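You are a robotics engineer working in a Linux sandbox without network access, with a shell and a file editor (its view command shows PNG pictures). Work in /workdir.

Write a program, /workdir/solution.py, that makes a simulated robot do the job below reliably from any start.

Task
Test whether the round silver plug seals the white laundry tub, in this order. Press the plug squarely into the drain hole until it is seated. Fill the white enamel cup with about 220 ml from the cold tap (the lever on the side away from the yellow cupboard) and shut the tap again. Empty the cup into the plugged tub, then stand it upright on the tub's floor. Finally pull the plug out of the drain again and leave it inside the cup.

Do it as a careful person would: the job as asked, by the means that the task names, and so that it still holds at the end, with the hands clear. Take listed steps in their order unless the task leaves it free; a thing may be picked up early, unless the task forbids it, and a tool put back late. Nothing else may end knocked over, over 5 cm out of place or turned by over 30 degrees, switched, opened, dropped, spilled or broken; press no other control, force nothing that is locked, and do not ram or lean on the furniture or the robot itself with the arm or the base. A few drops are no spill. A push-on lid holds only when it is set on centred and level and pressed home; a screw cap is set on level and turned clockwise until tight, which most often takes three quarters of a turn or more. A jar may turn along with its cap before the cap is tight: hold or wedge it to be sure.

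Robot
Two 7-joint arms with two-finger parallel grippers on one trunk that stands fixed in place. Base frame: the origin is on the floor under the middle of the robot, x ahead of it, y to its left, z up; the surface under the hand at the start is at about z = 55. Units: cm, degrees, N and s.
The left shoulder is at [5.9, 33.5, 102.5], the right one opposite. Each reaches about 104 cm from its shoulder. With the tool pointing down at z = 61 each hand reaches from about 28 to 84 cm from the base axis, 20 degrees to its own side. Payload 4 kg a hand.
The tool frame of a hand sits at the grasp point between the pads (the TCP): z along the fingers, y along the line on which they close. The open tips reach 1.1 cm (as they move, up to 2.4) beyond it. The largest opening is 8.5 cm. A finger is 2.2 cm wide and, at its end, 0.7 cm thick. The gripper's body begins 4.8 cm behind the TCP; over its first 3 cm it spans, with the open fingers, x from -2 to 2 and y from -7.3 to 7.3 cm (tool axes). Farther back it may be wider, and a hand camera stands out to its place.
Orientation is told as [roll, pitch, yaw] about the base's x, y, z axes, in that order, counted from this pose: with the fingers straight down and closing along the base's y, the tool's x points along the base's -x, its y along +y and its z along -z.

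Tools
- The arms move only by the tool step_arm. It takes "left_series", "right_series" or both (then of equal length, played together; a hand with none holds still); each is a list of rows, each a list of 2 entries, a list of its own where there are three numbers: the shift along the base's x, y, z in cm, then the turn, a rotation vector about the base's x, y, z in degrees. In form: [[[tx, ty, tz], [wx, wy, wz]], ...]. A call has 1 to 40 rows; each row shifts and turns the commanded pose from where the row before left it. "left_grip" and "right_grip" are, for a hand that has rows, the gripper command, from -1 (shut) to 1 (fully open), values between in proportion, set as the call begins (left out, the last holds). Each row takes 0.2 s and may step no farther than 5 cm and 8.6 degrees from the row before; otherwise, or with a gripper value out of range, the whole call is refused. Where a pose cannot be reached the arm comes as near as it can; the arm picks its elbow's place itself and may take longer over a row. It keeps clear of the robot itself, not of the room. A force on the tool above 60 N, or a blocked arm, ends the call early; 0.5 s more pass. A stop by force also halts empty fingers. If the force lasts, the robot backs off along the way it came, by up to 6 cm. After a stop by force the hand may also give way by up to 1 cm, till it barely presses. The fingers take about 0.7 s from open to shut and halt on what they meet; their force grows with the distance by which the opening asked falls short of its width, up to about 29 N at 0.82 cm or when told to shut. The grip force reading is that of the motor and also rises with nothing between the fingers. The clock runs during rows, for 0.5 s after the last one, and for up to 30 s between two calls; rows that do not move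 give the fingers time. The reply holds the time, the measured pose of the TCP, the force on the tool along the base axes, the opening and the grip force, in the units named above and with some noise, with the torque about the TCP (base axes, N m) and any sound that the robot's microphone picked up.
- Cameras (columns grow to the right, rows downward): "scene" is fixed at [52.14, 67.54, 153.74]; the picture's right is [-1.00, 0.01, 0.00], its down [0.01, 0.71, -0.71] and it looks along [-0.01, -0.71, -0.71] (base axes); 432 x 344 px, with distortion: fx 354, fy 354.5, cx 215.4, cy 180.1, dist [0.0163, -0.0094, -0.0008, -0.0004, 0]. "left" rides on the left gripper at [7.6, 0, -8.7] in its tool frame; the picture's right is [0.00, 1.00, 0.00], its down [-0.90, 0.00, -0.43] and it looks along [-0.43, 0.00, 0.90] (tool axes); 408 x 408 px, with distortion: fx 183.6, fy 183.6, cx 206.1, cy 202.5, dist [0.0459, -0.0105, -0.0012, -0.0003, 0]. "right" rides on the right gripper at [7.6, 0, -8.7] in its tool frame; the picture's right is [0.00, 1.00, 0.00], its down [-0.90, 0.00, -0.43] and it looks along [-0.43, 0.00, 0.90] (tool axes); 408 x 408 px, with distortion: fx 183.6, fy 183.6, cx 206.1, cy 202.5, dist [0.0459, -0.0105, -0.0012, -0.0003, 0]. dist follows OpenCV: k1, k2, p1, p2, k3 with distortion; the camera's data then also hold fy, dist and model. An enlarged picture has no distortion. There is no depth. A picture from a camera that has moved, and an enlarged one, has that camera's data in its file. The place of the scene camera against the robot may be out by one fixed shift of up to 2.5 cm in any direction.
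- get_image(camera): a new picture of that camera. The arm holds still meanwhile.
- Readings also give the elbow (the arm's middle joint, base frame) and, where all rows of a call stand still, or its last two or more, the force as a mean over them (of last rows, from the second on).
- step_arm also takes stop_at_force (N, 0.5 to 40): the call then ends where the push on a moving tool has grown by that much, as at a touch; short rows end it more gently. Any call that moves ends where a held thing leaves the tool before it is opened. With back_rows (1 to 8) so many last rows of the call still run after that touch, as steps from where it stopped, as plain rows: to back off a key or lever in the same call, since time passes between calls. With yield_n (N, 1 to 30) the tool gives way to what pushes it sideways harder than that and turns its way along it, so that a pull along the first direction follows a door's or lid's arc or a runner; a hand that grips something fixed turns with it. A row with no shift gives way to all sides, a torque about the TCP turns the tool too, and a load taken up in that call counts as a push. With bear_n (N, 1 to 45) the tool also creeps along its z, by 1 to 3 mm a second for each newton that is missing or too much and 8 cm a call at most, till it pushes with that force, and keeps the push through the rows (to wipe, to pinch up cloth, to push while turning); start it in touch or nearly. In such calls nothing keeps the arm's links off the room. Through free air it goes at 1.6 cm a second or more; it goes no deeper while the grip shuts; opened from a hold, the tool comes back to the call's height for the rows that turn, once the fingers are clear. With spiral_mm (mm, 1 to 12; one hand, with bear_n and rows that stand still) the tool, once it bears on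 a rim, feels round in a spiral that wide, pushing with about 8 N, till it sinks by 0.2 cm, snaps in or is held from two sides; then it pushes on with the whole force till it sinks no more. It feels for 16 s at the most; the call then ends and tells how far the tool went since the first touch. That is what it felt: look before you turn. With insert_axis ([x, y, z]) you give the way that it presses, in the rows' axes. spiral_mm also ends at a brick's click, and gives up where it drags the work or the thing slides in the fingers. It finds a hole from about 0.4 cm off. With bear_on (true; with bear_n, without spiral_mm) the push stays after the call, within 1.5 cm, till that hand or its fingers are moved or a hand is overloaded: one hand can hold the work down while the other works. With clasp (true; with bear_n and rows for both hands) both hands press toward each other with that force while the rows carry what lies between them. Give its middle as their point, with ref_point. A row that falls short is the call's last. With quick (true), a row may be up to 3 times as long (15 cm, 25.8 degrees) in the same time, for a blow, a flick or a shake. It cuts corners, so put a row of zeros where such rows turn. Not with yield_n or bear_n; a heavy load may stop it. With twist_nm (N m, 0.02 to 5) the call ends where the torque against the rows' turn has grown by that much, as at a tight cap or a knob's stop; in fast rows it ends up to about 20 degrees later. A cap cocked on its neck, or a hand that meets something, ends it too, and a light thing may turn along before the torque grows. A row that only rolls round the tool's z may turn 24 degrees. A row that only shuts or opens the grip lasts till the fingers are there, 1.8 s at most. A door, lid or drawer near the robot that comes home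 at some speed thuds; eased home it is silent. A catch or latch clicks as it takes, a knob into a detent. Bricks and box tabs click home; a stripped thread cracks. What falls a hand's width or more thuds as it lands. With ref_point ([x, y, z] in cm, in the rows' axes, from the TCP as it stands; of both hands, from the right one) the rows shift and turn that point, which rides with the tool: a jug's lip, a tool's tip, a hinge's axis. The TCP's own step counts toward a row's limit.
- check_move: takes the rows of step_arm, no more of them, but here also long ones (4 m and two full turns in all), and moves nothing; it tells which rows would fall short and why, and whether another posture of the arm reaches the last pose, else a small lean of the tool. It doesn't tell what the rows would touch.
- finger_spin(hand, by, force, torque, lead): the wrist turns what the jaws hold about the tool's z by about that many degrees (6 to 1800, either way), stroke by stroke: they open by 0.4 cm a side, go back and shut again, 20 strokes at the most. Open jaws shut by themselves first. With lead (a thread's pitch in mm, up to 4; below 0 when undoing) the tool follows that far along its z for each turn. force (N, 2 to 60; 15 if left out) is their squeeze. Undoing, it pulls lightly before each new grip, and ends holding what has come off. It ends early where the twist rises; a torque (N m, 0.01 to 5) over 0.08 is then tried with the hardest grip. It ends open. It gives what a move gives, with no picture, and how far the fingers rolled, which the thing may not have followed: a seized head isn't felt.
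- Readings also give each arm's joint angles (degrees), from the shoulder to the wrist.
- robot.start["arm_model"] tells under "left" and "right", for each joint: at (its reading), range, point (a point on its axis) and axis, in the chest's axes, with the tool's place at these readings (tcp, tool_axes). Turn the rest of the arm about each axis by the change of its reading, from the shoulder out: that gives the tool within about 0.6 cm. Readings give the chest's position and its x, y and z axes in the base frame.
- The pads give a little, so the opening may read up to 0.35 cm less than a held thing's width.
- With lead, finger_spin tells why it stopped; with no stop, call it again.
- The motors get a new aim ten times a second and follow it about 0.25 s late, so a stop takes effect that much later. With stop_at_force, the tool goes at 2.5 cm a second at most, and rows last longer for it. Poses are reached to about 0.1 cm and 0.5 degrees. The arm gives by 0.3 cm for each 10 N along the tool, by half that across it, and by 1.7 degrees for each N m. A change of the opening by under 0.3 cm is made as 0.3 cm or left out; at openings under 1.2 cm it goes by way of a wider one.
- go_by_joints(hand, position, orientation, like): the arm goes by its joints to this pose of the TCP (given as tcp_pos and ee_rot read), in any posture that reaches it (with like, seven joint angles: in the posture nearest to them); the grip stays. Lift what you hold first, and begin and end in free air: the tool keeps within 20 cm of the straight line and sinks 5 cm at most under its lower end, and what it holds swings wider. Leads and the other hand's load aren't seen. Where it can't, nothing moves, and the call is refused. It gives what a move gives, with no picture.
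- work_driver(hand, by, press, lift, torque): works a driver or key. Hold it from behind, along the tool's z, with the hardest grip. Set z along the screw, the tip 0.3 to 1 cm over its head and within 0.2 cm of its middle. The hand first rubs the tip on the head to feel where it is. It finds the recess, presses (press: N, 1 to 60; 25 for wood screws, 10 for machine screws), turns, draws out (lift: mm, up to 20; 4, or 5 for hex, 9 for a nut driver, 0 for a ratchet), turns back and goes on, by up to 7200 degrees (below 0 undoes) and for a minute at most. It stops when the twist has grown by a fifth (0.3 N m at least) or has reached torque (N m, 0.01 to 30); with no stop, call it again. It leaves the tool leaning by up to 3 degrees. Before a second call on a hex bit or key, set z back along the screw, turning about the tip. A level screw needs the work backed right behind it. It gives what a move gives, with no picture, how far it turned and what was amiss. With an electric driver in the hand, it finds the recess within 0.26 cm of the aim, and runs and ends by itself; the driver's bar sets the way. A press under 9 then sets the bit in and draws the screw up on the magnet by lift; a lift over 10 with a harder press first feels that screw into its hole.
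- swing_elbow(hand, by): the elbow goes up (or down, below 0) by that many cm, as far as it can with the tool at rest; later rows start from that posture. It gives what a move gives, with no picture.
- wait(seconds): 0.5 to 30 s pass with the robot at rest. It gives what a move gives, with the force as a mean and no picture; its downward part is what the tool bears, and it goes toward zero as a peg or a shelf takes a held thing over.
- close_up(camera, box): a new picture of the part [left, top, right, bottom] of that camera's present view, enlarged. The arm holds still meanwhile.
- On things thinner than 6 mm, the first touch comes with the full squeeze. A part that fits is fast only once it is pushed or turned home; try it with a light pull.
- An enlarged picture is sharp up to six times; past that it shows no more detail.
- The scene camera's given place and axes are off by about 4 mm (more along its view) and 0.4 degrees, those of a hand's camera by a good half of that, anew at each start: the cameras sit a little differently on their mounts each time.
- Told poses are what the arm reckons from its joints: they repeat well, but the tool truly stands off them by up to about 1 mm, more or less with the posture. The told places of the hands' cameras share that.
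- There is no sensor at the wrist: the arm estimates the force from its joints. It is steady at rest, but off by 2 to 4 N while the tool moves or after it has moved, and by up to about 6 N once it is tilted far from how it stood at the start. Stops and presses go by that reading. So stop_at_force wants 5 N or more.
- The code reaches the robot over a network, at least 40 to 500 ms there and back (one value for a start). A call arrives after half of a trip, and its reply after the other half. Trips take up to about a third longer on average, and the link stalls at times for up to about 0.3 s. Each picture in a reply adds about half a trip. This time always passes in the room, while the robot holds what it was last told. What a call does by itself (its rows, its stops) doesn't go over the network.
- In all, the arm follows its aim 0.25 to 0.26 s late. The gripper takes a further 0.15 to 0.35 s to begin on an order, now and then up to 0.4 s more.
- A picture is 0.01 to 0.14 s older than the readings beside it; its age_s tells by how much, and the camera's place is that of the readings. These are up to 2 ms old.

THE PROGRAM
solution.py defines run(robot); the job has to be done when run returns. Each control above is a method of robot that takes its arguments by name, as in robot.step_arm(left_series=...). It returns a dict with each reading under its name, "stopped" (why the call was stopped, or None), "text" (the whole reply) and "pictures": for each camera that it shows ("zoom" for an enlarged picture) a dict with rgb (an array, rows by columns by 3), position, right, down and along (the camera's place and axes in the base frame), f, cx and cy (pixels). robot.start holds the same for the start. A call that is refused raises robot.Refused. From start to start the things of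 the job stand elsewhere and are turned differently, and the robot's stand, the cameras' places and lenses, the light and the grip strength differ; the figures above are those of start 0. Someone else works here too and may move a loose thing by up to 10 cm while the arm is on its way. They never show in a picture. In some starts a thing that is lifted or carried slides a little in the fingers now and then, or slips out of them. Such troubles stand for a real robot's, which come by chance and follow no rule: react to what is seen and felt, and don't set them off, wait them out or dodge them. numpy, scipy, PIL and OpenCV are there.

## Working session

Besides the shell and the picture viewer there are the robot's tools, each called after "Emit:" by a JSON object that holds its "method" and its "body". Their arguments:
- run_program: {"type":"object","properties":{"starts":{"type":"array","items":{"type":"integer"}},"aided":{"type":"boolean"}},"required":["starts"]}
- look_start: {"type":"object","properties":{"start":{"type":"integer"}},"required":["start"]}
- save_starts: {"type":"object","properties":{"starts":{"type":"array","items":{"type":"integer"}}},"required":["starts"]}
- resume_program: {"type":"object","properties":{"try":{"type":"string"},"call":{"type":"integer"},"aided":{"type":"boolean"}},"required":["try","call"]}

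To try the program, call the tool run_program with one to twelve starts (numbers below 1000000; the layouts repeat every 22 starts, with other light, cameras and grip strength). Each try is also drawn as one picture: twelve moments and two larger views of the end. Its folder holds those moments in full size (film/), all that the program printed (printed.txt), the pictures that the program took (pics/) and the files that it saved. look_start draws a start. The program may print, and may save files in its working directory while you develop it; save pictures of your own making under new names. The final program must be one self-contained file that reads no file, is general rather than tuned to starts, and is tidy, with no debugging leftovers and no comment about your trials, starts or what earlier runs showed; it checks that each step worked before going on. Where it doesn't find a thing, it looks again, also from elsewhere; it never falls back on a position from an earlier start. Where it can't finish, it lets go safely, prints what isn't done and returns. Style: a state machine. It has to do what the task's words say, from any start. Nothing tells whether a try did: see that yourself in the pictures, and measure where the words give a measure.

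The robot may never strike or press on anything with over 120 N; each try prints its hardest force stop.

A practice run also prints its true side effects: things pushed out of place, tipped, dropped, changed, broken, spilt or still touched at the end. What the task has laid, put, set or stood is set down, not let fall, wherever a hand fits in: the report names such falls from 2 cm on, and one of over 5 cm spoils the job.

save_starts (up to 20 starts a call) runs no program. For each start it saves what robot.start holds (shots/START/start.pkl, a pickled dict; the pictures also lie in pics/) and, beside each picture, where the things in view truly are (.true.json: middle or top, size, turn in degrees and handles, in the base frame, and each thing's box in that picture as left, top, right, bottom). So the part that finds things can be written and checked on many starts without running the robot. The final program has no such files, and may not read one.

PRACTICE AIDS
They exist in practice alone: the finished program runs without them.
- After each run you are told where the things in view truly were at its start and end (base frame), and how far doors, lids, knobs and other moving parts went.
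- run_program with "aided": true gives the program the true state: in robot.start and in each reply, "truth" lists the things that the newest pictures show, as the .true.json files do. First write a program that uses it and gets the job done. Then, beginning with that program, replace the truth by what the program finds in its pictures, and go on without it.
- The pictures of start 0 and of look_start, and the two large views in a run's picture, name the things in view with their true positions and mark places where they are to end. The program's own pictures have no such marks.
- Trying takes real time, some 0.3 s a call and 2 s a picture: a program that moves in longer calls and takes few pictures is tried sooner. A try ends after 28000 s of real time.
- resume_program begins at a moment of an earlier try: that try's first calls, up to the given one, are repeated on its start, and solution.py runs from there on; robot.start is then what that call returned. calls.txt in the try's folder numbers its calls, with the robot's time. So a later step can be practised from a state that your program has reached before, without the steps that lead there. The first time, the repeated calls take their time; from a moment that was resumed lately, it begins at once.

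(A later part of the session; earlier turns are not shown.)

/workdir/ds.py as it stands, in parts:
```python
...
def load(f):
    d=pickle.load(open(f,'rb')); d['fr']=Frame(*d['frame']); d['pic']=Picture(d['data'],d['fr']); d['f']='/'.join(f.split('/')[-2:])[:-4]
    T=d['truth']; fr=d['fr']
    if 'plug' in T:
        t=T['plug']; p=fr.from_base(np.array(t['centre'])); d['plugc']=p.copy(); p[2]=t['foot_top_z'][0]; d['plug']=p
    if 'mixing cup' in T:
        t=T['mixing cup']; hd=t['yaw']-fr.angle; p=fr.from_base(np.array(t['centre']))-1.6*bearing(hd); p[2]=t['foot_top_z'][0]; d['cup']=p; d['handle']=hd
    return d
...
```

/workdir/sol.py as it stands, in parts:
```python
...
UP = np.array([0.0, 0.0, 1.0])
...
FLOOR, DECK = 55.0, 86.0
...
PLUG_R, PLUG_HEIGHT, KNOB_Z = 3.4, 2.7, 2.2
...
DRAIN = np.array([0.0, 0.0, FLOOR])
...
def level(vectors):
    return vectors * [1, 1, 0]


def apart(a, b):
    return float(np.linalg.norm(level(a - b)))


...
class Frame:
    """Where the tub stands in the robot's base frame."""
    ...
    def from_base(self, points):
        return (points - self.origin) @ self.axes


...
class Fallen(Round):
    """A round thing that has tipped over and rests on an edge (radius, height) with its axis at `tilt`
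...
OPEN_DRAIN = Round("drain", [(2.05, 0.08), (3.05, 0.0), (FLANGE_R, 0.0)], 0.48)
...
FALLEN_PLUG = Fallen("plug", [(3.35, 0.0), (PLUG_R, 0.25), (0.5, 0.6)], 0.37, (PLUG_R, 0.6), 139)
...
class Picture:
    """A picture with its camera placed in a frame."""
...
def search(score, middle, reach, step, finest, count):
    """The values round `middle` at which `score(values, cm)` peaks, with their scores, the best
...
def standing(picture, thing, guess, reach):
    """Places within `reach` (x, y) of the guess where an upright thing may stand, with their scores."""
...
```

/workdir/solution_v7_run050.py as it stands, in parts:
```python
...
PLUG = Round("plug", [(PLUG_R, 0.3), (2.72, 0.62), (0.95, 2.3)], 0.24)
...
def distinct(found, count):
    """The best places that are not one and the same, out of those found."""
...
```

```bash
cd /workdir && cat > h1.py <<'EOF'
import sys,glob,pickle,numpy as np
from multiprocessing import Pool
from sol import *
np.set_printoptions(precision=2,suppress=True,linewidth=200)
C=[(3.35, 0.0), (PLUG_R, 0.25), (0.5, 0.6)]
UPT=Fallen("plug",C,0.37,(0,PLUG_HEIGHT),180)
def ly(picture,thing,guess,reach):
    def score(lies, cm): return thing.score(picture, lies, cm, level(guess) + FLOOR * UP)
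    return search(score, guess, reach, (0.3,0.3,5.4), 0.05, 12)
def one(f):
    d=pickle.load(open(f,'rb')); fr=Frame(*d['frame']); t=d['truth'].get('plug')
    if not t: return None
    p=Picture(d['data'],fr); c=fr.from_base(np.array(t['centre'])); g=d['guess']
    near=apart(c,g)<3.2
    a=ly(p,FALLEN_PLUG,g,(1.8,1.8,27))[0]; b=ly(p,UPT,g,(1.8,1.8,0))[0]
    od=standing(p,OPEN_DRAIN,DRAIN,(1,1))[0][1]
    return f,d['caller'],near,t['tilt'],a[1],b[1],apart(a[0],c),apart(b[0],c),od,apart(g,DRAIN)
if __name__=='__main__':
    fs=sorted(glob.glob('runs/*/*_nearplug.pkl'))
    R=[r for r in Pool(2).map(one,fs) if r]
    pickle.dump(R,open('v/h1.pkl','wb'))
    for r in sorted(R,key=lambda r:(r[2],r[3]>160,r[1])):
        if r[2] or max(r[4],r[5])>0.33: print(r[0][5:26],r[1][:9],int(r[2]),r[3],'q139 %.2f q180 %.2f  e %.2f %.2f  open %.2f  fromdrain %.1f'%r[4:])
EOF
time python3 h1.py
```

```text
032_start152/275_near <genexpr> 0 0 q139 0.37 q180 0.36  e 7.25 8.46  open 0.69  fromdrain 0.6
032_start152/276_near <genexpr> 0 0 q139 0.36 q180 0.27  e 2.56 2.80  open 0.06  fromdrain 11.7
032_start152/305_near <genexpr> 0 0 q139 0.43 q180 0.45  e 8.26 7.92  open 0.73  fromdrain 0.2
032_start152/352_near <genexpr> 0 0 q139 0.38 q180 0.47  e 7.78 8.79  open 0.76  fromdrain 1.1
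032_start152/394_near <genexpr> 0 139 q139 0.37 q180 0.36  e 3.16 3.58  open 0.54  fromdrain 0.2
032_start152/446_near <genexpr> 0 112 q139 0.41 q180 0.46  e 46.95 46.98  open 0.79  fromdrain 0.2
032_start152/489_near <genexpr> 0 140 q139 0.35 q180 0.44  e 65.40 66.10  open 0.76  fromdrain 0.8
032_start156/097_near <genexpr> 0 0 q139 0.35 q180 0.39  e 15.79 15.83  open 0.74  fromdrain 0.7
032_start156/138_near <genexpr> 0 0 q139 0.36 q180 0.44  e 16.18 15.87  open 0.73  fromdrain 0.6
032_start156/181_near <genexpr> 0 0 q139 0.41 q180 0.42  e 15.25 15.75  open 0.75  fromdrain 0.5
032_start156/225_near <genexpr> 0 0 q139 0.40 q180 0.48  e 16.34 15.80  open 0.75  fromdrain 0.3
032_start156/263_near <genexpr> 0 0 q139 0.42 q180 0.50  e 16.60 16.51  open 0.70  fromdrain 0.8
032_start158/067_near <genexpr> 0 139 q139 0.33 q180 0.39  e 19.43 19.90  open 0.71  fromdrain 0.1
032_start158/105_near <genexpr> 0 139 q139 0.39 q180 0.39  e 21.33 20.75  open 0.71  fromdrain 0.4
032_start158/151_near <genexpr> 0 139 q139 0.36 q180 0.38  e 21.46 20.47  open 0.73  fromdrain 0.9
032_start158/185_near <genexpr> 0 139 q139 0.39 q180 0.43  e 20.66 20.67  open 0.69  fromdrain 0.7
032_start158/224_near <genexpr> 0 139 q139 0.33 q180 0.43  e 20.64 19.98  open 0.71  fromdrain 0.2
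032_start158/269_near <genexpr> 0 113 q139 0.34 q180 0.44  e 15.13 15.41  open 0.72  fromdrain 0.4
036_start134/049_near <genexpr> 0 140 q139 0.46 q180 0.51  e 18.57 18.25  open 0.83  fromdrain 2.5
041_start134/048_near <genexpr> 0 140 q139 0.45 q180 0.49  e 18.60 18.29  open 0.83  fromdrain 2.5
048_start160/128_near <genexpr> 0 138 q139 0.42 q180 0.42  e 11.31 12.11  open 0.81  fromdrain 2.5
049_start179/180_near <genexpr> 0 139 q139 0.48 q180 0.42  e 9.89 8.85  open 0.79  fromdrain 2.5
032_start152/313_near pick_up 0 0 q139 0.26 q180 0.39  e 9.14 6.58  open 0.55  fromdrain 0.3
032_start152/363_near pick_up 0 72 q139 0.45 q180 0.28  e 7.59 5.23  open 0.59  fromdrain 1.7
032_start152/457_near pick_up 0 140 q139 0.33 q180 0.55  e 67.87 65.51  open 0.58  fromdrain 0.9
032_start152/497_near pick_up 0 140 q139 0.37 q180 0.44  e 66.06 65.99  open 0.55  fromdrain 0.7
032_start156/104_near pick_up 0 0 q139 0.27 q180 0.41  e 13.86 14.85  open 0.61  fromdrain 0.5
032_start156/146_near pick_up 0 0 q139 0.39 q180 0.43  e 17.04 16.59  open 0.54  fromdrain 0.7
032_start156/188_near pick_up 0 0 q139 0.47 q180 0.49  e 16.90 16.44  open 0.58  fromdrain 0.9
032_start156/232_near pick_up 0 0 q139 0.27 q180 0.48  e 15.92 15.03  open 0.55  fromdrain 0.3
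032_start156/277_near pick_up 0 0 q139 0.42 q180 0.47  e 16.92 14.51  open 0.66  fromdrain 0.9
032_start158/114_near pick_up 0 139 q139 0.50 q180 0.49  e 20.90 20.53  open 0.70  fromdrain 0.7
049_start164/299_near <genexpr> 0 180 q139 0.43 q180 0.37  e 18.18 18.27  open 0.74  fromdrain 2.5
032_start152/306_near <genexpr> 1 0 q139 0.31 q180 0.29  e 1.91 2.27  open 0.21  fromdrain 11.0
032_start152/393_near <genexpr> 1 139 q139 0.62 q180 0.34  e 0.71 2.58  open 0.54  fromdrain 3.5
032_start156/139_near <genexpr> 1 0 q139 0.24 q180 0.18  e 2.88 2.31  open 0.00  fromdrain 13.9
032_start156/266_near <genexpr> 1 0 q139 0.24 q180 0.15  e 2.63 2.85  open 0.02  fromdrain 15.1
032_start158/068_near <genexpr> 1 139 q139 0.44 q180 0.15  e 0.47 1.56  open 0.00  fromdrain 20.2
032_start158/106_near <genexpr> 1 139 q139 0.39 q180 0.15  e 0.44 1.78  open 0.00  fromdrain 20.4
032_start158/153_near <genexpr> 1 139 q139 0.30 q180 0.16  e 0.38 1.86  open 0.00  fromdrain 20.3
032_start158/184_near <genexpr> 1 139 q139 0.48 q180 0.15  e 0.67 1.67  open 0.00  fromdrain 20.4
032_start158/223_near <genexpr> 1 139 q139 0.53 q180 0.16  e 0.54 0.44  open 0.00  fromdrain 20.3
033_start125/040_near <genexpr> 1 139 q139 0.57 q180 0.32  e 1.18 0.83  open 0.10  fromdrain 10.1
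034_start130/041_near <genexpr> 1 140 q139 0.59 q180 0.19  e 0.62 1.34  open 0.00  fromdrain 13.3
035_start131/037_near <genexpr> 1 138 q139 0.46 q180 0.17  e 0.70 1.05  open 0.00  fromdrain 17.1
036_start134/047_near <genexpr> 1 140 q139 0.56 q180 0.34  e 1.07 0.57  open 0.00  fromdrain 15.9
036_start134/085_near <genexpr> 1 140 q139 0.50 q180 0.41  e 1.03 0.55  open 0.00  fromdrain 16.1
036_start134/120_near <genexpr> 1 140 q139 0.51 q180 0.39  e 0.92 0.51  open 0.00  fromdrain 16.7
036_start134/156_near <genexpr> 1 140 q139 0.51 q180 0.40  e 0.94 0.49  open 0.00  fromdrain 16.8
036_start134/227_near <genexpr> 1 140 q139 0.56 q180 0.39  e 1.01 0.51  open 0.00  fromdrain 16.1
038_start158/040_near <genexpr> 1 139 q139 0.49 q180 0.17  e 0.33 1.57  open 0.00  fromdrain 20.3
039_start132/050_near <genexpr> 1 138 q139 0.69 q180 0.36  e 0.77 2.76  open 0.57  fromdrain 2.9
041_start134/047_near <genexpr> 1 140 q139 0.54 q180 0.36  e 1.13 0.51  open 0.00  fromdrain 15.9
041_start134/103_near <genexpr> 1 140 q139 0.59 q180 0.33  e 1.00 0.66  open 0.00  fromdrain 16.0
041_start134/151_near <genexpr> 1 140 q139 0.63 q180 0.29  e 1.05 0.74  open 0.34  fromdrain 9.6
048_start160/125_near <genexpr> 1 138 q139 0.64 q180 0.21  e 0.91 0.41  open 0.03  fromdrain 13.3
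048_start165/147_near <genexpr> 1 140 q139 0.58 q180 0.19  e 0.87 0.51  open 0.48  fromdrain 6.8
048_start166/190_near <genexpr> 1 140 q139 0.64 q180 0.23  e 0.96 0.22  open 0.54  fromdrain 4.7
048_start167/126_near <genexpr> 1 139 q139 0.58 q180 0.35  e 0.54 0.15  open 0.03  fromdrain 11.0
048_start167/182_near <genexpr> 1 139 q139 0.58 q180 0.43  e 0.63 0.26  open 0.04  fromdrain 11.1
048_start167/240_near <genexpr> 1 140 q139 0.64 q180 0.42  e 0.86 0.52  open 0.29  fromdrain 10.3
048_start168/124_near <genexpr> 1 139 q139 0.41 q180 0.47  e 0.62 0.59  open 0.42  fromdrain 3.1
048_start168/177_near <genexpr> 1 140 q139 0.47 q180 0.35  e 1.12 0.48  open 0.00  fromdrain 18.4
048_start168/228_near <genexpr> 1 140 q139 0.51 q180 0.35  e 1.02 0.39  open 0.00  fromdrain 18.5
048_start168/281_near <genexpr> 1 140 q139 0.49 q180 0.32  e 1.18 0.72  open 0.00  fromdrain 18.4
048_start168/335_near <genexpr> 1 140 q139 0.64 q180 0.29  e 0.89 0.59  open 0.34  fromdrain 9.1
048_start169/296_near <genexpr> 1 140 q139 0.48 q180 0.19  e 0.81 1.87  open 0.00  fromdrain 24.6
048_start171/106_near <genexpr> 1 140 q139 0.61 q180 0.45  e 0.90 0.44  open 0.55  fromdrain 5.4
048_start171/155_near <genexpr> 1 140 q139 0.74 q180 0.24  e 0.75 1.30  open 0.25  fromdrain 9.4
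048_start171/243_near <genexpr> 1 138 q139 0.63 q180 0.47  e 1.02 0.58  open 0.49  fromdrain 7.3
048_start171/295_near <genexpr> 1 138 q139 0.59 q180 0.21  e 0.62 0.36  open 0.22  fromdrain 10.8
049_start161/103_near <genexpr> 1 140 q139 0.62 q180 0.25  e 1.12 1.54  open 0.54  fromdrain 6.0
049_start161/152_near <genexpr> 1 140 q139 0.74 q180 0.32  e 1.10 0.68  open 0.29  fromdrain 9.2
049_start161/291_near <genexpr> 1 140 q139 0.68 q180 0.22  e 1.13 0.35  open 0.61  fromdrain 4.7
049_start161/340_near <genexpr> 1 140 q139 0.65 q180 0.18  e 0.89 0.89  open 0.49  fromdrain 5.2
049_start161/391_near <genexpr> 1 140 q139 0.67 q180 0.22  e 1.14 0.60  open 0.56  fromdrain 4.7
049_start161/439_near <genexpr> 1 140 q139 0.60 q180 0.15  e 1.09 2.38  open 0.57  fromdrain 4.8
049_start161/487_near <genexpr> 1 140 q139 0.67 q180 0.18  e 0.99 0.45  open 0.28  fromdrain 9.4
049_start165/122_near <genexpr> 1 139 q139 0.58 q180 0.19  e 0.71 1.34  open 0.36  fromdrain 8.6
049_start179/122_near <genexpr> 1 139 q139 0.62 q180 0.30  e 0.32 0.14  open 0.53  fromdrain 4.9
049_start179/179_near <genexpr> 1 139 q139 0.69 q180 0.18  e 0.76 1.63  open 0.30  fromdrain 10.0
049_start179/353_near <genexpr> 1 139 q139 0.60 q180 0.16  e 0.22 1.68  open 0.00  fromdrain 24.4
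032_start152/404_near pick_up 1 139 q139 0.63 q180 0.28  e 0.74 2.10  open 0.44  fromdrain 3.5
032_start158/075_near pick_up 1 139 q139 0.28 q180 0.16  e 0.97 3.31  open 0.00  fromdrain 20.2
032_start158/192_near pick_up 1 139 q139 0.22 q180 0.21  e 2.12 0.70  open 0.00  fromdrain 20.4
032_start158/231_near pick_up 1 139 q139 0.54 q180 0.15  e 0.77 0.96  open 0.00  fromdrain 20.3
033_start125/048_near pick_up 1 139 q139 0.41 q180 0.17  e 1.42 1.23  open 0.07  fromdrain 10.2
034_start130/052_near pick_up 1 140 q139 0.32 q180 0.21  e 1.14 2.36  open 0.00  fromdrain 13.4
035_start131/047_near pick_up 1 138 q139 0.58 q180 0.18  e 0.44 1.43  open 0.00  fromdrain 17.1
038_start158/048_near pick_up 1 139 q139 0.55 q180 0.17  e 0.84 0.93  open 0.00  fromdrain 20.3
039_start132/062_near pick_up 1 138 q139 0.35 q180 0.35  e 0.84 1.70  open 0.49  fromdrain 2.8
041_start134/110_near pick_up 1 140 q139 0.72 q180 0.60  e 1.02 0.56  open 0.00  fromdrain 16.1
041_start134/163_near pick_up 1 140 q139 0.32 q180 0.14  e 1.52 1.39  open 0.18  fromdrain 9.6
048_start160/133_near pick_up 1 138 q139 0.23 q180 0.17  e 2.00 0.87  open 0.01  fromdrain 13.3
048_start165/155_near pick_up 1 140 q139 0.44 q180 0.16  e 1.19 0.95  open 0.31  fromdrain 6.9
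048_start166/197_near pick_up 1 140 q139 0.37 q180 0.16  e 1.23 0.65  open 0.54  fromdrain 4.7
048_start167/139_near pick_up 1 139 q139 0.49 q180 0.19  e 1.79 1.62  open 0.03  fromdrain 11.0
048_start167/195_near pick_up 1 139 q139 0.32 q180 0.15  e 0.74 0.97  open 0.05  fromdrain 11.1
048_start167/253_near pick_up 1 140 q139 0.43 q180 0.20  e 0.85 1.99  open 0.06  fromdrain 10.4
048_start168/132_near pick_up 1 139 q139 0.13 q180 0.33  e 3.01 0.68  open 0.33  fromdrain 3.1
048_start168/291_near pick_up 1 140 q139 0.61 q180 0.44  e 0.99 0.46  open 0.00  fromdrain 18.4
048_start168/343_near pick_up 1 140 q139 0.42 q180 0.12  e 1.73 1.07  open 0.21  fromdrain 9.0
048_start169/305_near pick_up 1 140 q139 0.59 q180 0.15  e 0.74 0.12  open 0.00  fromdrain 24.6
048_start171/113_near pick_up 1 140 q139 0.57 q180 0.47  e 0.82 0.36  open 0.37  fromdrain 5.4
048_start171/164_near pick_up 1 140 q139 0.61 q180 0.16  e 0.69 0.76  open 0.12  fromdrain 9.4
048_start171/251_near pick_up 1 138 q139 0.67 q180 0.35  e 0.86 0.48  open 0.43  fromdrain 7.3
048_start171/305_near pick_up 1 138 q139 0.52 q180 0.17  e 0.70 1.79  open 0.14  fromdrain 10.7
049_start161/109_near pick_up 1 140 q139 0.69 q180 0.46  e 1.06 0.63  open 0.36  fromdrain 5.9
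049_start161/160_near pick_up 1 140 q139 0.67 q180 0.16  e 0.90 0.64  open 0.24  fromdrain 9.2
049_start161/298_near pick_up 1 140 q139 0.56 q180 0.16  e 2.19 0.62  open 0.50  fromdrain 4.8
049_start161/348_near pick_up 1 140 q139 0.53 q180 0.14  e 1.34 1.40  open 0.47  fromdrain 5.3
049_start161/398_near pick_up 1 140 q139 0.46 q180 0.15  e 1.56 2.64  open 0.45  fromdrain 4.8
049_start161/446_near pick_up 1 140 q139 0.60 q180 0.26  e 1.00 0.50  open 0.55  fromdrain 4.9
049_start161/495_near pick_up 1 140 q139 0.35 q180 0.16  e 1.70 1.83  open 0.23  fromdrain 9.5
049_start165/130_near pick_up 1 139 q139 0.25 q180 0.17  e 1.61 1.23  open 0.27  fromdrain 8.7
049_start179/134_near pick_up 1 139 q139 0.46 q180 0.49  e 0.63 0.18  open 0.30  fromdrain 5.0
049_start179/187_near pick_up 1 139 q139 0.29 q180 0.16  e 1.24 2.39  open 0.11  fromdrain 10.1
049_start179/365_near pick_up 1 139 q139 0.22 q180 0.21  e 1.52 1.55  open 0.00  fromdrain 24.3
048_start169/142_near <genexpr> 1 180 q139 0.42 q180 0.66  e 0.51 0.26  open 0.52  fromdrain 5.6
048_start169/193_near <genexpr> 1 180 q139 0.39 q180 0.62  e 0.82 0.26  open 0.38  fromdrain 9.1
049_start164/137_near <genexpr> 1 180 q139 0.41 q180 0.44  e 0.35 0.09  open 0.46  fromdrain 5.5
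049_start164/196_near <genexpr> 1 180 q139 0.39 q180 0.58  e 0.38 0.12  open 0.49  fromdrain 5.2
049_start164/246_near <genexpr> 1 180 q139 0.46 q180 0.61  e 0.19 0.20  open 0.00  fromdrain 16.7
049_start164/297_near <genexpr> 1 180 q139 0.35 q180 0.52  e 0.39 0.11  open 0.00  fromdrain 16.4
049_start164/349_near <genexpr> 1 180 q139 0.38 q180 0.46  e 0.33 0.20  open 0.00  fromdrain 16.6
049_start164/403_near <genexpr> 1 180 q139 0.40 q180 0.51  e 0.28 0.25  open 0.00  fromdrain 16.8
049_start164/455_near <genexpr> 1 180 q139 0.39 q180 0.51  e 0.31 0.23  open 0.00  fromdrain 16.8
049_start164/506_near <genexpr> 1 180 q139 0.39 q180 0.52  e 0.32 0.24  open 0.00  fromdrain 16.8
049_start164/564_near <genexpr> 1 180 q139 0.43 q180 0.55  e 0.29 0.22  open 0.00  fromdrain 16.9
049_start164/623_near <genexpr> 1 180 q139 0.35 q180 0.47  e 0.34 0.27  open 0.00  fromdrain 17.1
049_start179/287_near <genexpr> 1 180 q139 0.40 q180 0.58  e 0.25 0.46  open 0.42  fromdrain 6.2
048_start169/149_near pick_up 1 180 q139 0.61 q180 0.57  e 0.36 0.18  open 0.44  fromdrain 5.3
048_start169/202_near pick_up 1 180 q139 0.24 q180 0.58  e 2.98 0.17  open 0.53  fromdrain 9.0
049_start164/204_near pick_up 1 180 q139 0.30 q180 0.66  e 3.09 0.09  open 0.31  fromdrain 5.3
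049_start179/299_near pick_up 1 180 q139 0.30 q180 0.43  e 2.91 0.06  open 0.41  fromdrain 6.1
real	0m49.107s
user	1m31.352s
sys	0m2.987s
```

```bash
cd /workdir && cat > h2.py <<'EOF'
from h1 import *
def two(f):
    d=pickle.load(open(f,'rb')); fr=Frame(*d['frame']); t=d['truth'].get('plug')
    if not t or t['tilt']<100: return None
    p=Picture(d['data'],fr); c=fr.from_base(np.array(t['centre'])); g=d['guess']
    if 'wide' in f:
        def score(lies, cm): return FALLEN_PLUG.score(p, lies, cm, level(g) + FLOOR * UP)
        r=search(score,g,d['reach'],(0.8,0.8,14.4),0.05,12)
        ds=distinct(r,4); k=[i for i,x in enumerate(ds) if apart(x,c)<2.2]
        return '%s WIDE rank %s %s open %.2f'%(f[5:26],k,ds[k[0]] if k else '',standing(p,OPEN_DRAIN,DRAIN,(1,1))[0][1])
    if apart(g,c)>3 or apart(c,DRAIN)>2.5: return None
    g=np.array([0,0,0.])
    def ly2(th,reach):
        def score(lies, cm): return th.score(p, lies, cm, DRAIN)
        return search(score, g, reach, (0.3,0.3,10), 0.05, 12)[0]
    a=ly2(FALLEN_PLUG,(1.8,1.8,180)); b=ly2(UPT,(1.8,1.8,0))
    return '%s tilt %d q139 %.2f q180 %.2f e %.2f %.2f open %.2f plug %.2f'%(f[5:26],t['tilt'],a[1],b[1],apart(a[0],c),apart(b[0],c),standing(p,OPEN_DRAIN,DRAIN,(1,1))[0][1],standing(p,PLUG,DRAIN,(2.5,2.5))[0][1])
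if __name__=='__main__':
    fs=sorted(glob.glob('runs/049_start17[45]/*_spotplug.pkl')+glob.glob('runs/04[89]*/*_wideplug.pkl'))
    for r in Pool(2).map(two,fs):
        if r: print(r)
EOF
time python3 h2.py
```

```text
048_start160/124_wide WIDE rank [0] [  -2.48   13.07 -104.76] open 0.51
048_start165/146_wide WIDE rank [0] [-5.06  4.5  19.01] open 0.45
048_start166/138_wide WIDE rank []  open 0.48
048_start166/189_wide WIDE rank [0] [ -0.19   4.72 -93.81] open 0.55
048_start167/125_wide WIDE rank [0] [  7.23   8.29 125.64] open 0.67
048_start167/181_wide WIDE rank [0] [  7.35   8.32 117.46] open 0.56
048_start167/239_wide WIDE rank [0] [  3.88   9.56 -50.61] open 0.49
048_start168/123_wide WIDE rank [0] [-2.52  1.79 32.76] open 0.29
048_start168/176_wide WIDE rank [0] [  9.55 -15.73 -39.24] open 0.54
048_start168/227_wide WIDE rank [0] [  9.63 -15.84 -36.79] open 0.52
048_start168/280_wide WIDE rank [0] [  9.72 -15.61 -96.5 ] open 0.60
048_start168/334_wide WIDE rank [0] [ -2.08   8.86 -83.75] open 0.53
048_start169/141_wide WIDE rank [0] [ -4.53  -3.24 -76.3 ] open 0.61
048_start169/192_wide WIDE rank [0] [ 2.19  8.79 40.12] open 0.63
048_start169/244_wide WIDE rank []  open 0.64
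048_start169/295_wide WIDE rank [1] [ 13.3  -20.69 145.17] open 0.61
048_start171/105_wide WIDE rank [0] [  5.34  -0.35 -78.46] open 0.53
048_start171/154_wide WIDE rank [0] [   2.03    9.21 -104.35] open 0.54
048_start171/242_wide WIDE rank [0] [  7.07  -1.91 -20.57] open 0.51
048_start171/294_wide WIDE rank [0] [  -1.89   10.59 -134.09] open 0.56
049_start161/102_wide WIDE rank [0] [  -3.58    4.75 -153.12] open 0.63
049_start161/151_wide WIDE rank [0] [  -2.11    8.97 -135.24] open 0.69
049_start161/239_wide WIDE rank []  open 0.50
049_start161/290_wide WIDE rank [0] [  -0.29    4.73 -173.26] open 0.66
049_start161/339_wide WIDE rank [0] [ -0.77   5.17 192.72] open 0.65
049_start161/390_wide WIDE rank [0] [  -0.25    4.71 -174.42] open 0.69
049_start161/438_wide WIDE rank [0] [ -0.3    4.79 183.56] open 0.69
049_start161/486_wide WIDE rank [0] [  5.06  -7.95 146.63] open 0.73
049_start164/136_wide WIDE rank [1] [-3.16  4.55 69.72] open 0.46
049_start164/195_wide WIDE rank [0] [  -2.79    4.41 -194.04] open 0.46
049_start164/245_wide WIDE rank [0] [ 12.17 -11.49 -16.49] open 0.51
049_start164/296_wide WIDE rank [1] [ 12.06 -11.12 -59.5 ] open 0.50
049_start164/348_wide WIDE rank [1] [ 12.05 -11.46 -16.11] open 0.51
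049_start164/402_wide WIDE rank [1] [ 12.1  -11.67   9.83] open 0.53
049_start164/454_wide WIDE rank [1] [ 12.11 -11.67  10.98] open 0.54
049_start164/505_wide WIDE rank [1] [ 12.08 -11.69  13.54] open 0.53
049_start164/563_wide WIDE rank [1] [ 12.15 -11.73  15.02] open 0.59
049_start164/620_wide WIDE rank [3] [ 12.2  -12.    36.44] open 0.51
049_start165/121_wide WIDE rank [0] [-5.22 -6.78 68.11] open 0.62
049_start174/109_spot tilt 140 q139 0.67 q180 0.50 e 1.03 0.59 open 0.25 plug 0.21
049_start174/120_spot tilt 140 q139 0.66 q180 0.47 e 0.85 0.55 open 0.33 plug 0.23
049_start174/142_wide WIDE rank [0] [   0.12    0.42 -145.47] open 0.32
049_start174/167_spot tilt 140 q139 0.53 q180 0.43 e 0.96 0.63 open 0.30 plug 0.19
049_start174/174_spot tilt 140 q139 0.55 q180 0.48 e 0.96 0.39 open 0.43 plug 0.27
049_start174/178_spot tilt 140 q139 0.57 q180 0.47 e 0.89 0.67 open 0.36 plug 0.26
049_start174/185_spot tilt 180 q139 0.46 q180 0.60 e 0.58 0.20 open 0.36 plug 0.20
049_start174/186_spot tilt 180 q139 0.46 q180 0.60 e 0.70 0.20 open 0.37 plug 0.20
049_start174/191_spot tilt 180 q139 0.48 q180 0.65 e 0.60 0.03 open 0.33 plug 0.22
049_start174/212_wide WIDE rank [0] [-1.4  -0.75 98.98] open 0.37
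049_start174/236_spot tilt 180 q139 0.52 q180 0.57 e 0.50 0.23 open 0.24 plug 0.23
049_start174/242_spot tilt 180 q139 0.48 q180 0.60 e 0.32 0.17 open 0.29 plug 0.20
049_start174/264_wide WIDE rank [0] [ -1.38   0.05 -93.24] open 0.39
049_start174/289_spot tilt 180 q139 0.45 q180 0.58 e 0.54 0.06 open 0.34 plug 0.22
049_start174/295_spot tilt 180 q139 0.64 q180 0.69 e 0.29 0.14 open 0.23 plug 0.23
049_start174/320_wide WIDE rank [0] [-1.61 -0.87 45.46] open 0.28
049_start174/344_spot tilt 180 q139 0.40 q180 0.64 e 0.77 0.32 open 0.38 plug 0.22
049_start174/345_spot tilt 180 q139 0.40 q180 0.63 e 0.79 0.32 open 0.38 plug 0.20
049_start174/349_spot tilt 180 q139 0.46 q180 0.58 e 0.38 0.09 open 0.34 plug 0.22
049_start174/350_spot tilt 180 q139 0.44 q180 0.56 e 0.37 0.09 open 0.32 plug 0.25
049_start174/354_spot tilt 180 q139 0.63 q180 0.65 e 0.58 0.09 open 0.22 plug 0.19
049_start174/359_spot tilt 180 q139 0.54 q180 0.65 e 0.43 0.13 open 0.28 plug 0.23
049_start174/365_spot tilt 180 q139 0.46 q180 0.70 e 0.93 0.37 open 0.37 plug 0.22
049_start174/366_spot tilt 180 q139 0.41 q180 0.63 e 0.93 0.37 open 0.35 plug 0.20
049_start174/390_wide WIDE rank [0] [ -1.41   0.   -89.18] open 0.38
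049_start174/414_spot tilt 180 q139 0.53 q180 0.67 e 0.66 0.03 open 0.38 plug 0.25
049_start174/418_spot tilt 180 q139 0.65 q180 0.61 e 0.40 0.12 open 0.31 plug 0.20
049_start174/424_spot tilt 180 q139 0.56 q180 0.64 e 0.24 0.24 open 0.19 plug 0.22
049_start174/429_spot tilt 180 q139 0.49 q180 0.62 e 0.77 0.25 open 0.37 plug 0.21
049_start174/431_spot tilt 180 q139 0.52 q180 0.61 e 0.76 0.25 open 0.36 plug 0.20
049_start174/451_wide WIDE rank [0] [ -1.35  -0.92 101.25] open 0.36
049_start174/475_spot tilt 180 q139 0.51 q180 0.59 e 0.54 0.21 open 0.22 plug 0.21
049_start174/481_spot tilt 180 q139 0.40 q180 0.53 e 0.68 0.17 open 0.40 plug 0.23
049_start174/506_wide WIDE rank [0] [ -1.41   0.   -89.65] open 0.35
049_start175/107_spot tilt 180 q139 0.55 q180 0.65 e 0.16 0.25 open 0.31 plug 0.22
049_start175/112_spot tilt 180 q139 0.53 q180 0.74 e 0.44 0.25 open 0.22 plug 0.21
049_start175/138_wide WIDE rank [0] [ 0.43 -0.16 57.58] open 0.25
049_start175/163_spot tilt 180 q139 0.42 q180 0.61 e 0.72 0.30 open 0.23 plug 0.21
049_start175/168_spot tilt 180 q139 0.44 q180 0.55 e 0.16 0.22 open 0.34 plug 0.21
049_start175/192_wide WIDE rank [0] [  0.22   0.49 -78.58] open 0.37
049_start175/216_spot tilt 180 q139 0.48 q180 0.69 e 0.26 0.33 open 0.21 plug 0.23
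049_start175/221_spot tilt 180 q139 0.49 q180 0.56 e 0.38 0.31 open 0.30 plug 0.22
049_start175/244_wide WIDE rank [0] [ 0.53 -0.02 34.09] open 0.35
049_start175/267_spot tilt 180 q139 0.57 q180 0.73 e 0.34 0.31 open 0.20 plug 0.21
049_start175/273_spot tilt 180 q139 0.57 q180 0.68 e 0.72 0.30 open 0.24 plug 0.26
049_start175/277_spot tilt 180 q139 0.73 q180 0.79 e 0.43 0.22 open 0.20 plug 0.20
049_start175/282_spot tilt 180 q139 0.49 q180 0.59 e 0.24 0.18 open 0.32 plug 0.23
049_start175/288_spot tilt 180 q139 0.48 q180 0.64 e 0.36 0.30 open 0.20 plug 0.20
049_start175/315_wide WIDE rank [0] [  0.38   0.58 -64.56] open 0.34
049_start175/340_spot tilt 180 q139 0.49 q180 0.57 e 0.16 0.21 open 0.27 plug 0.19
049_start175/346_spot tilt 180 q139 0.55 q180 0.74 e 0.40 0.29 open 0.23 plug 0.20
049_start175/370_wide WIDE rank [0] [ 0.27 -0.13 36.79] open 0.27
049_start175/396_spot tilt 180 q139 0.46 q180 0.59 e 0.82 0.32 open 0.21 plug 0.22
049_start175/400_spot tilt 180 q139 0.65 q180 0.73 e 0.21 0.19 open 0.26 plug 0.20
049_start175/427_wide WIDE rank [0] [   0.69    0.41 -125.71] open 0.33
049_start175/453_spot tilt 180 q139 0.46 q180 0.57 e 0.55 0.33 open 0.31 plug 0.20
049_start175/460_spot tilt 180 q139 0.59 q180 0.78 e 0.41 0.24 open 0.35 plug 0.25
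049_start175/464_spot tilt 180 q139 0.72 q180 0.78 e 0.45 0.21 open 0.19 plug 0.19
049_start175/469_spot tilt 180 q139 0.52 q180 0.70 e 0.80 0.31 open 0.23 plug 0.24
049_start175/474_spot tilt 180 q139 0.46 q180 0.54 e 0.50 0.28 open 0.28 plug 0.21
049_start175/495_wide WIDE rank [0] [ 0.78  0.01 38.34] open 0.32
049_start175/520_spot tilt 180 q139 0.41 q180 0.55 e 0.85 0.25 open 0.21 plug 0.23
049_start175/524_spot tilt 180 q139 0.55 q180 0.61 e 0.21 0.22 open 0.33 plug 0.22
049_start175/548_wide WIDE rank [0] [  0.16   0.36 -56.22] open 0.29
049_start179/121_wide WIDE rank [0] [  2.14  -4.39 -28.31] open 0.58
049_start179/178_wide WIDE rank [0] [  3.9    9.18 -89.24] open 0.67
049_start179/286_wide WIDE rank [0] [  6.17  -0.82 -52.63] open 0.60
049_start179/352_wide WIDE rank [0] [-16.33  18.06 -55.34] open 0.72
real	1m28.362s
user	2m17.680s
sys	0m11.821s
```

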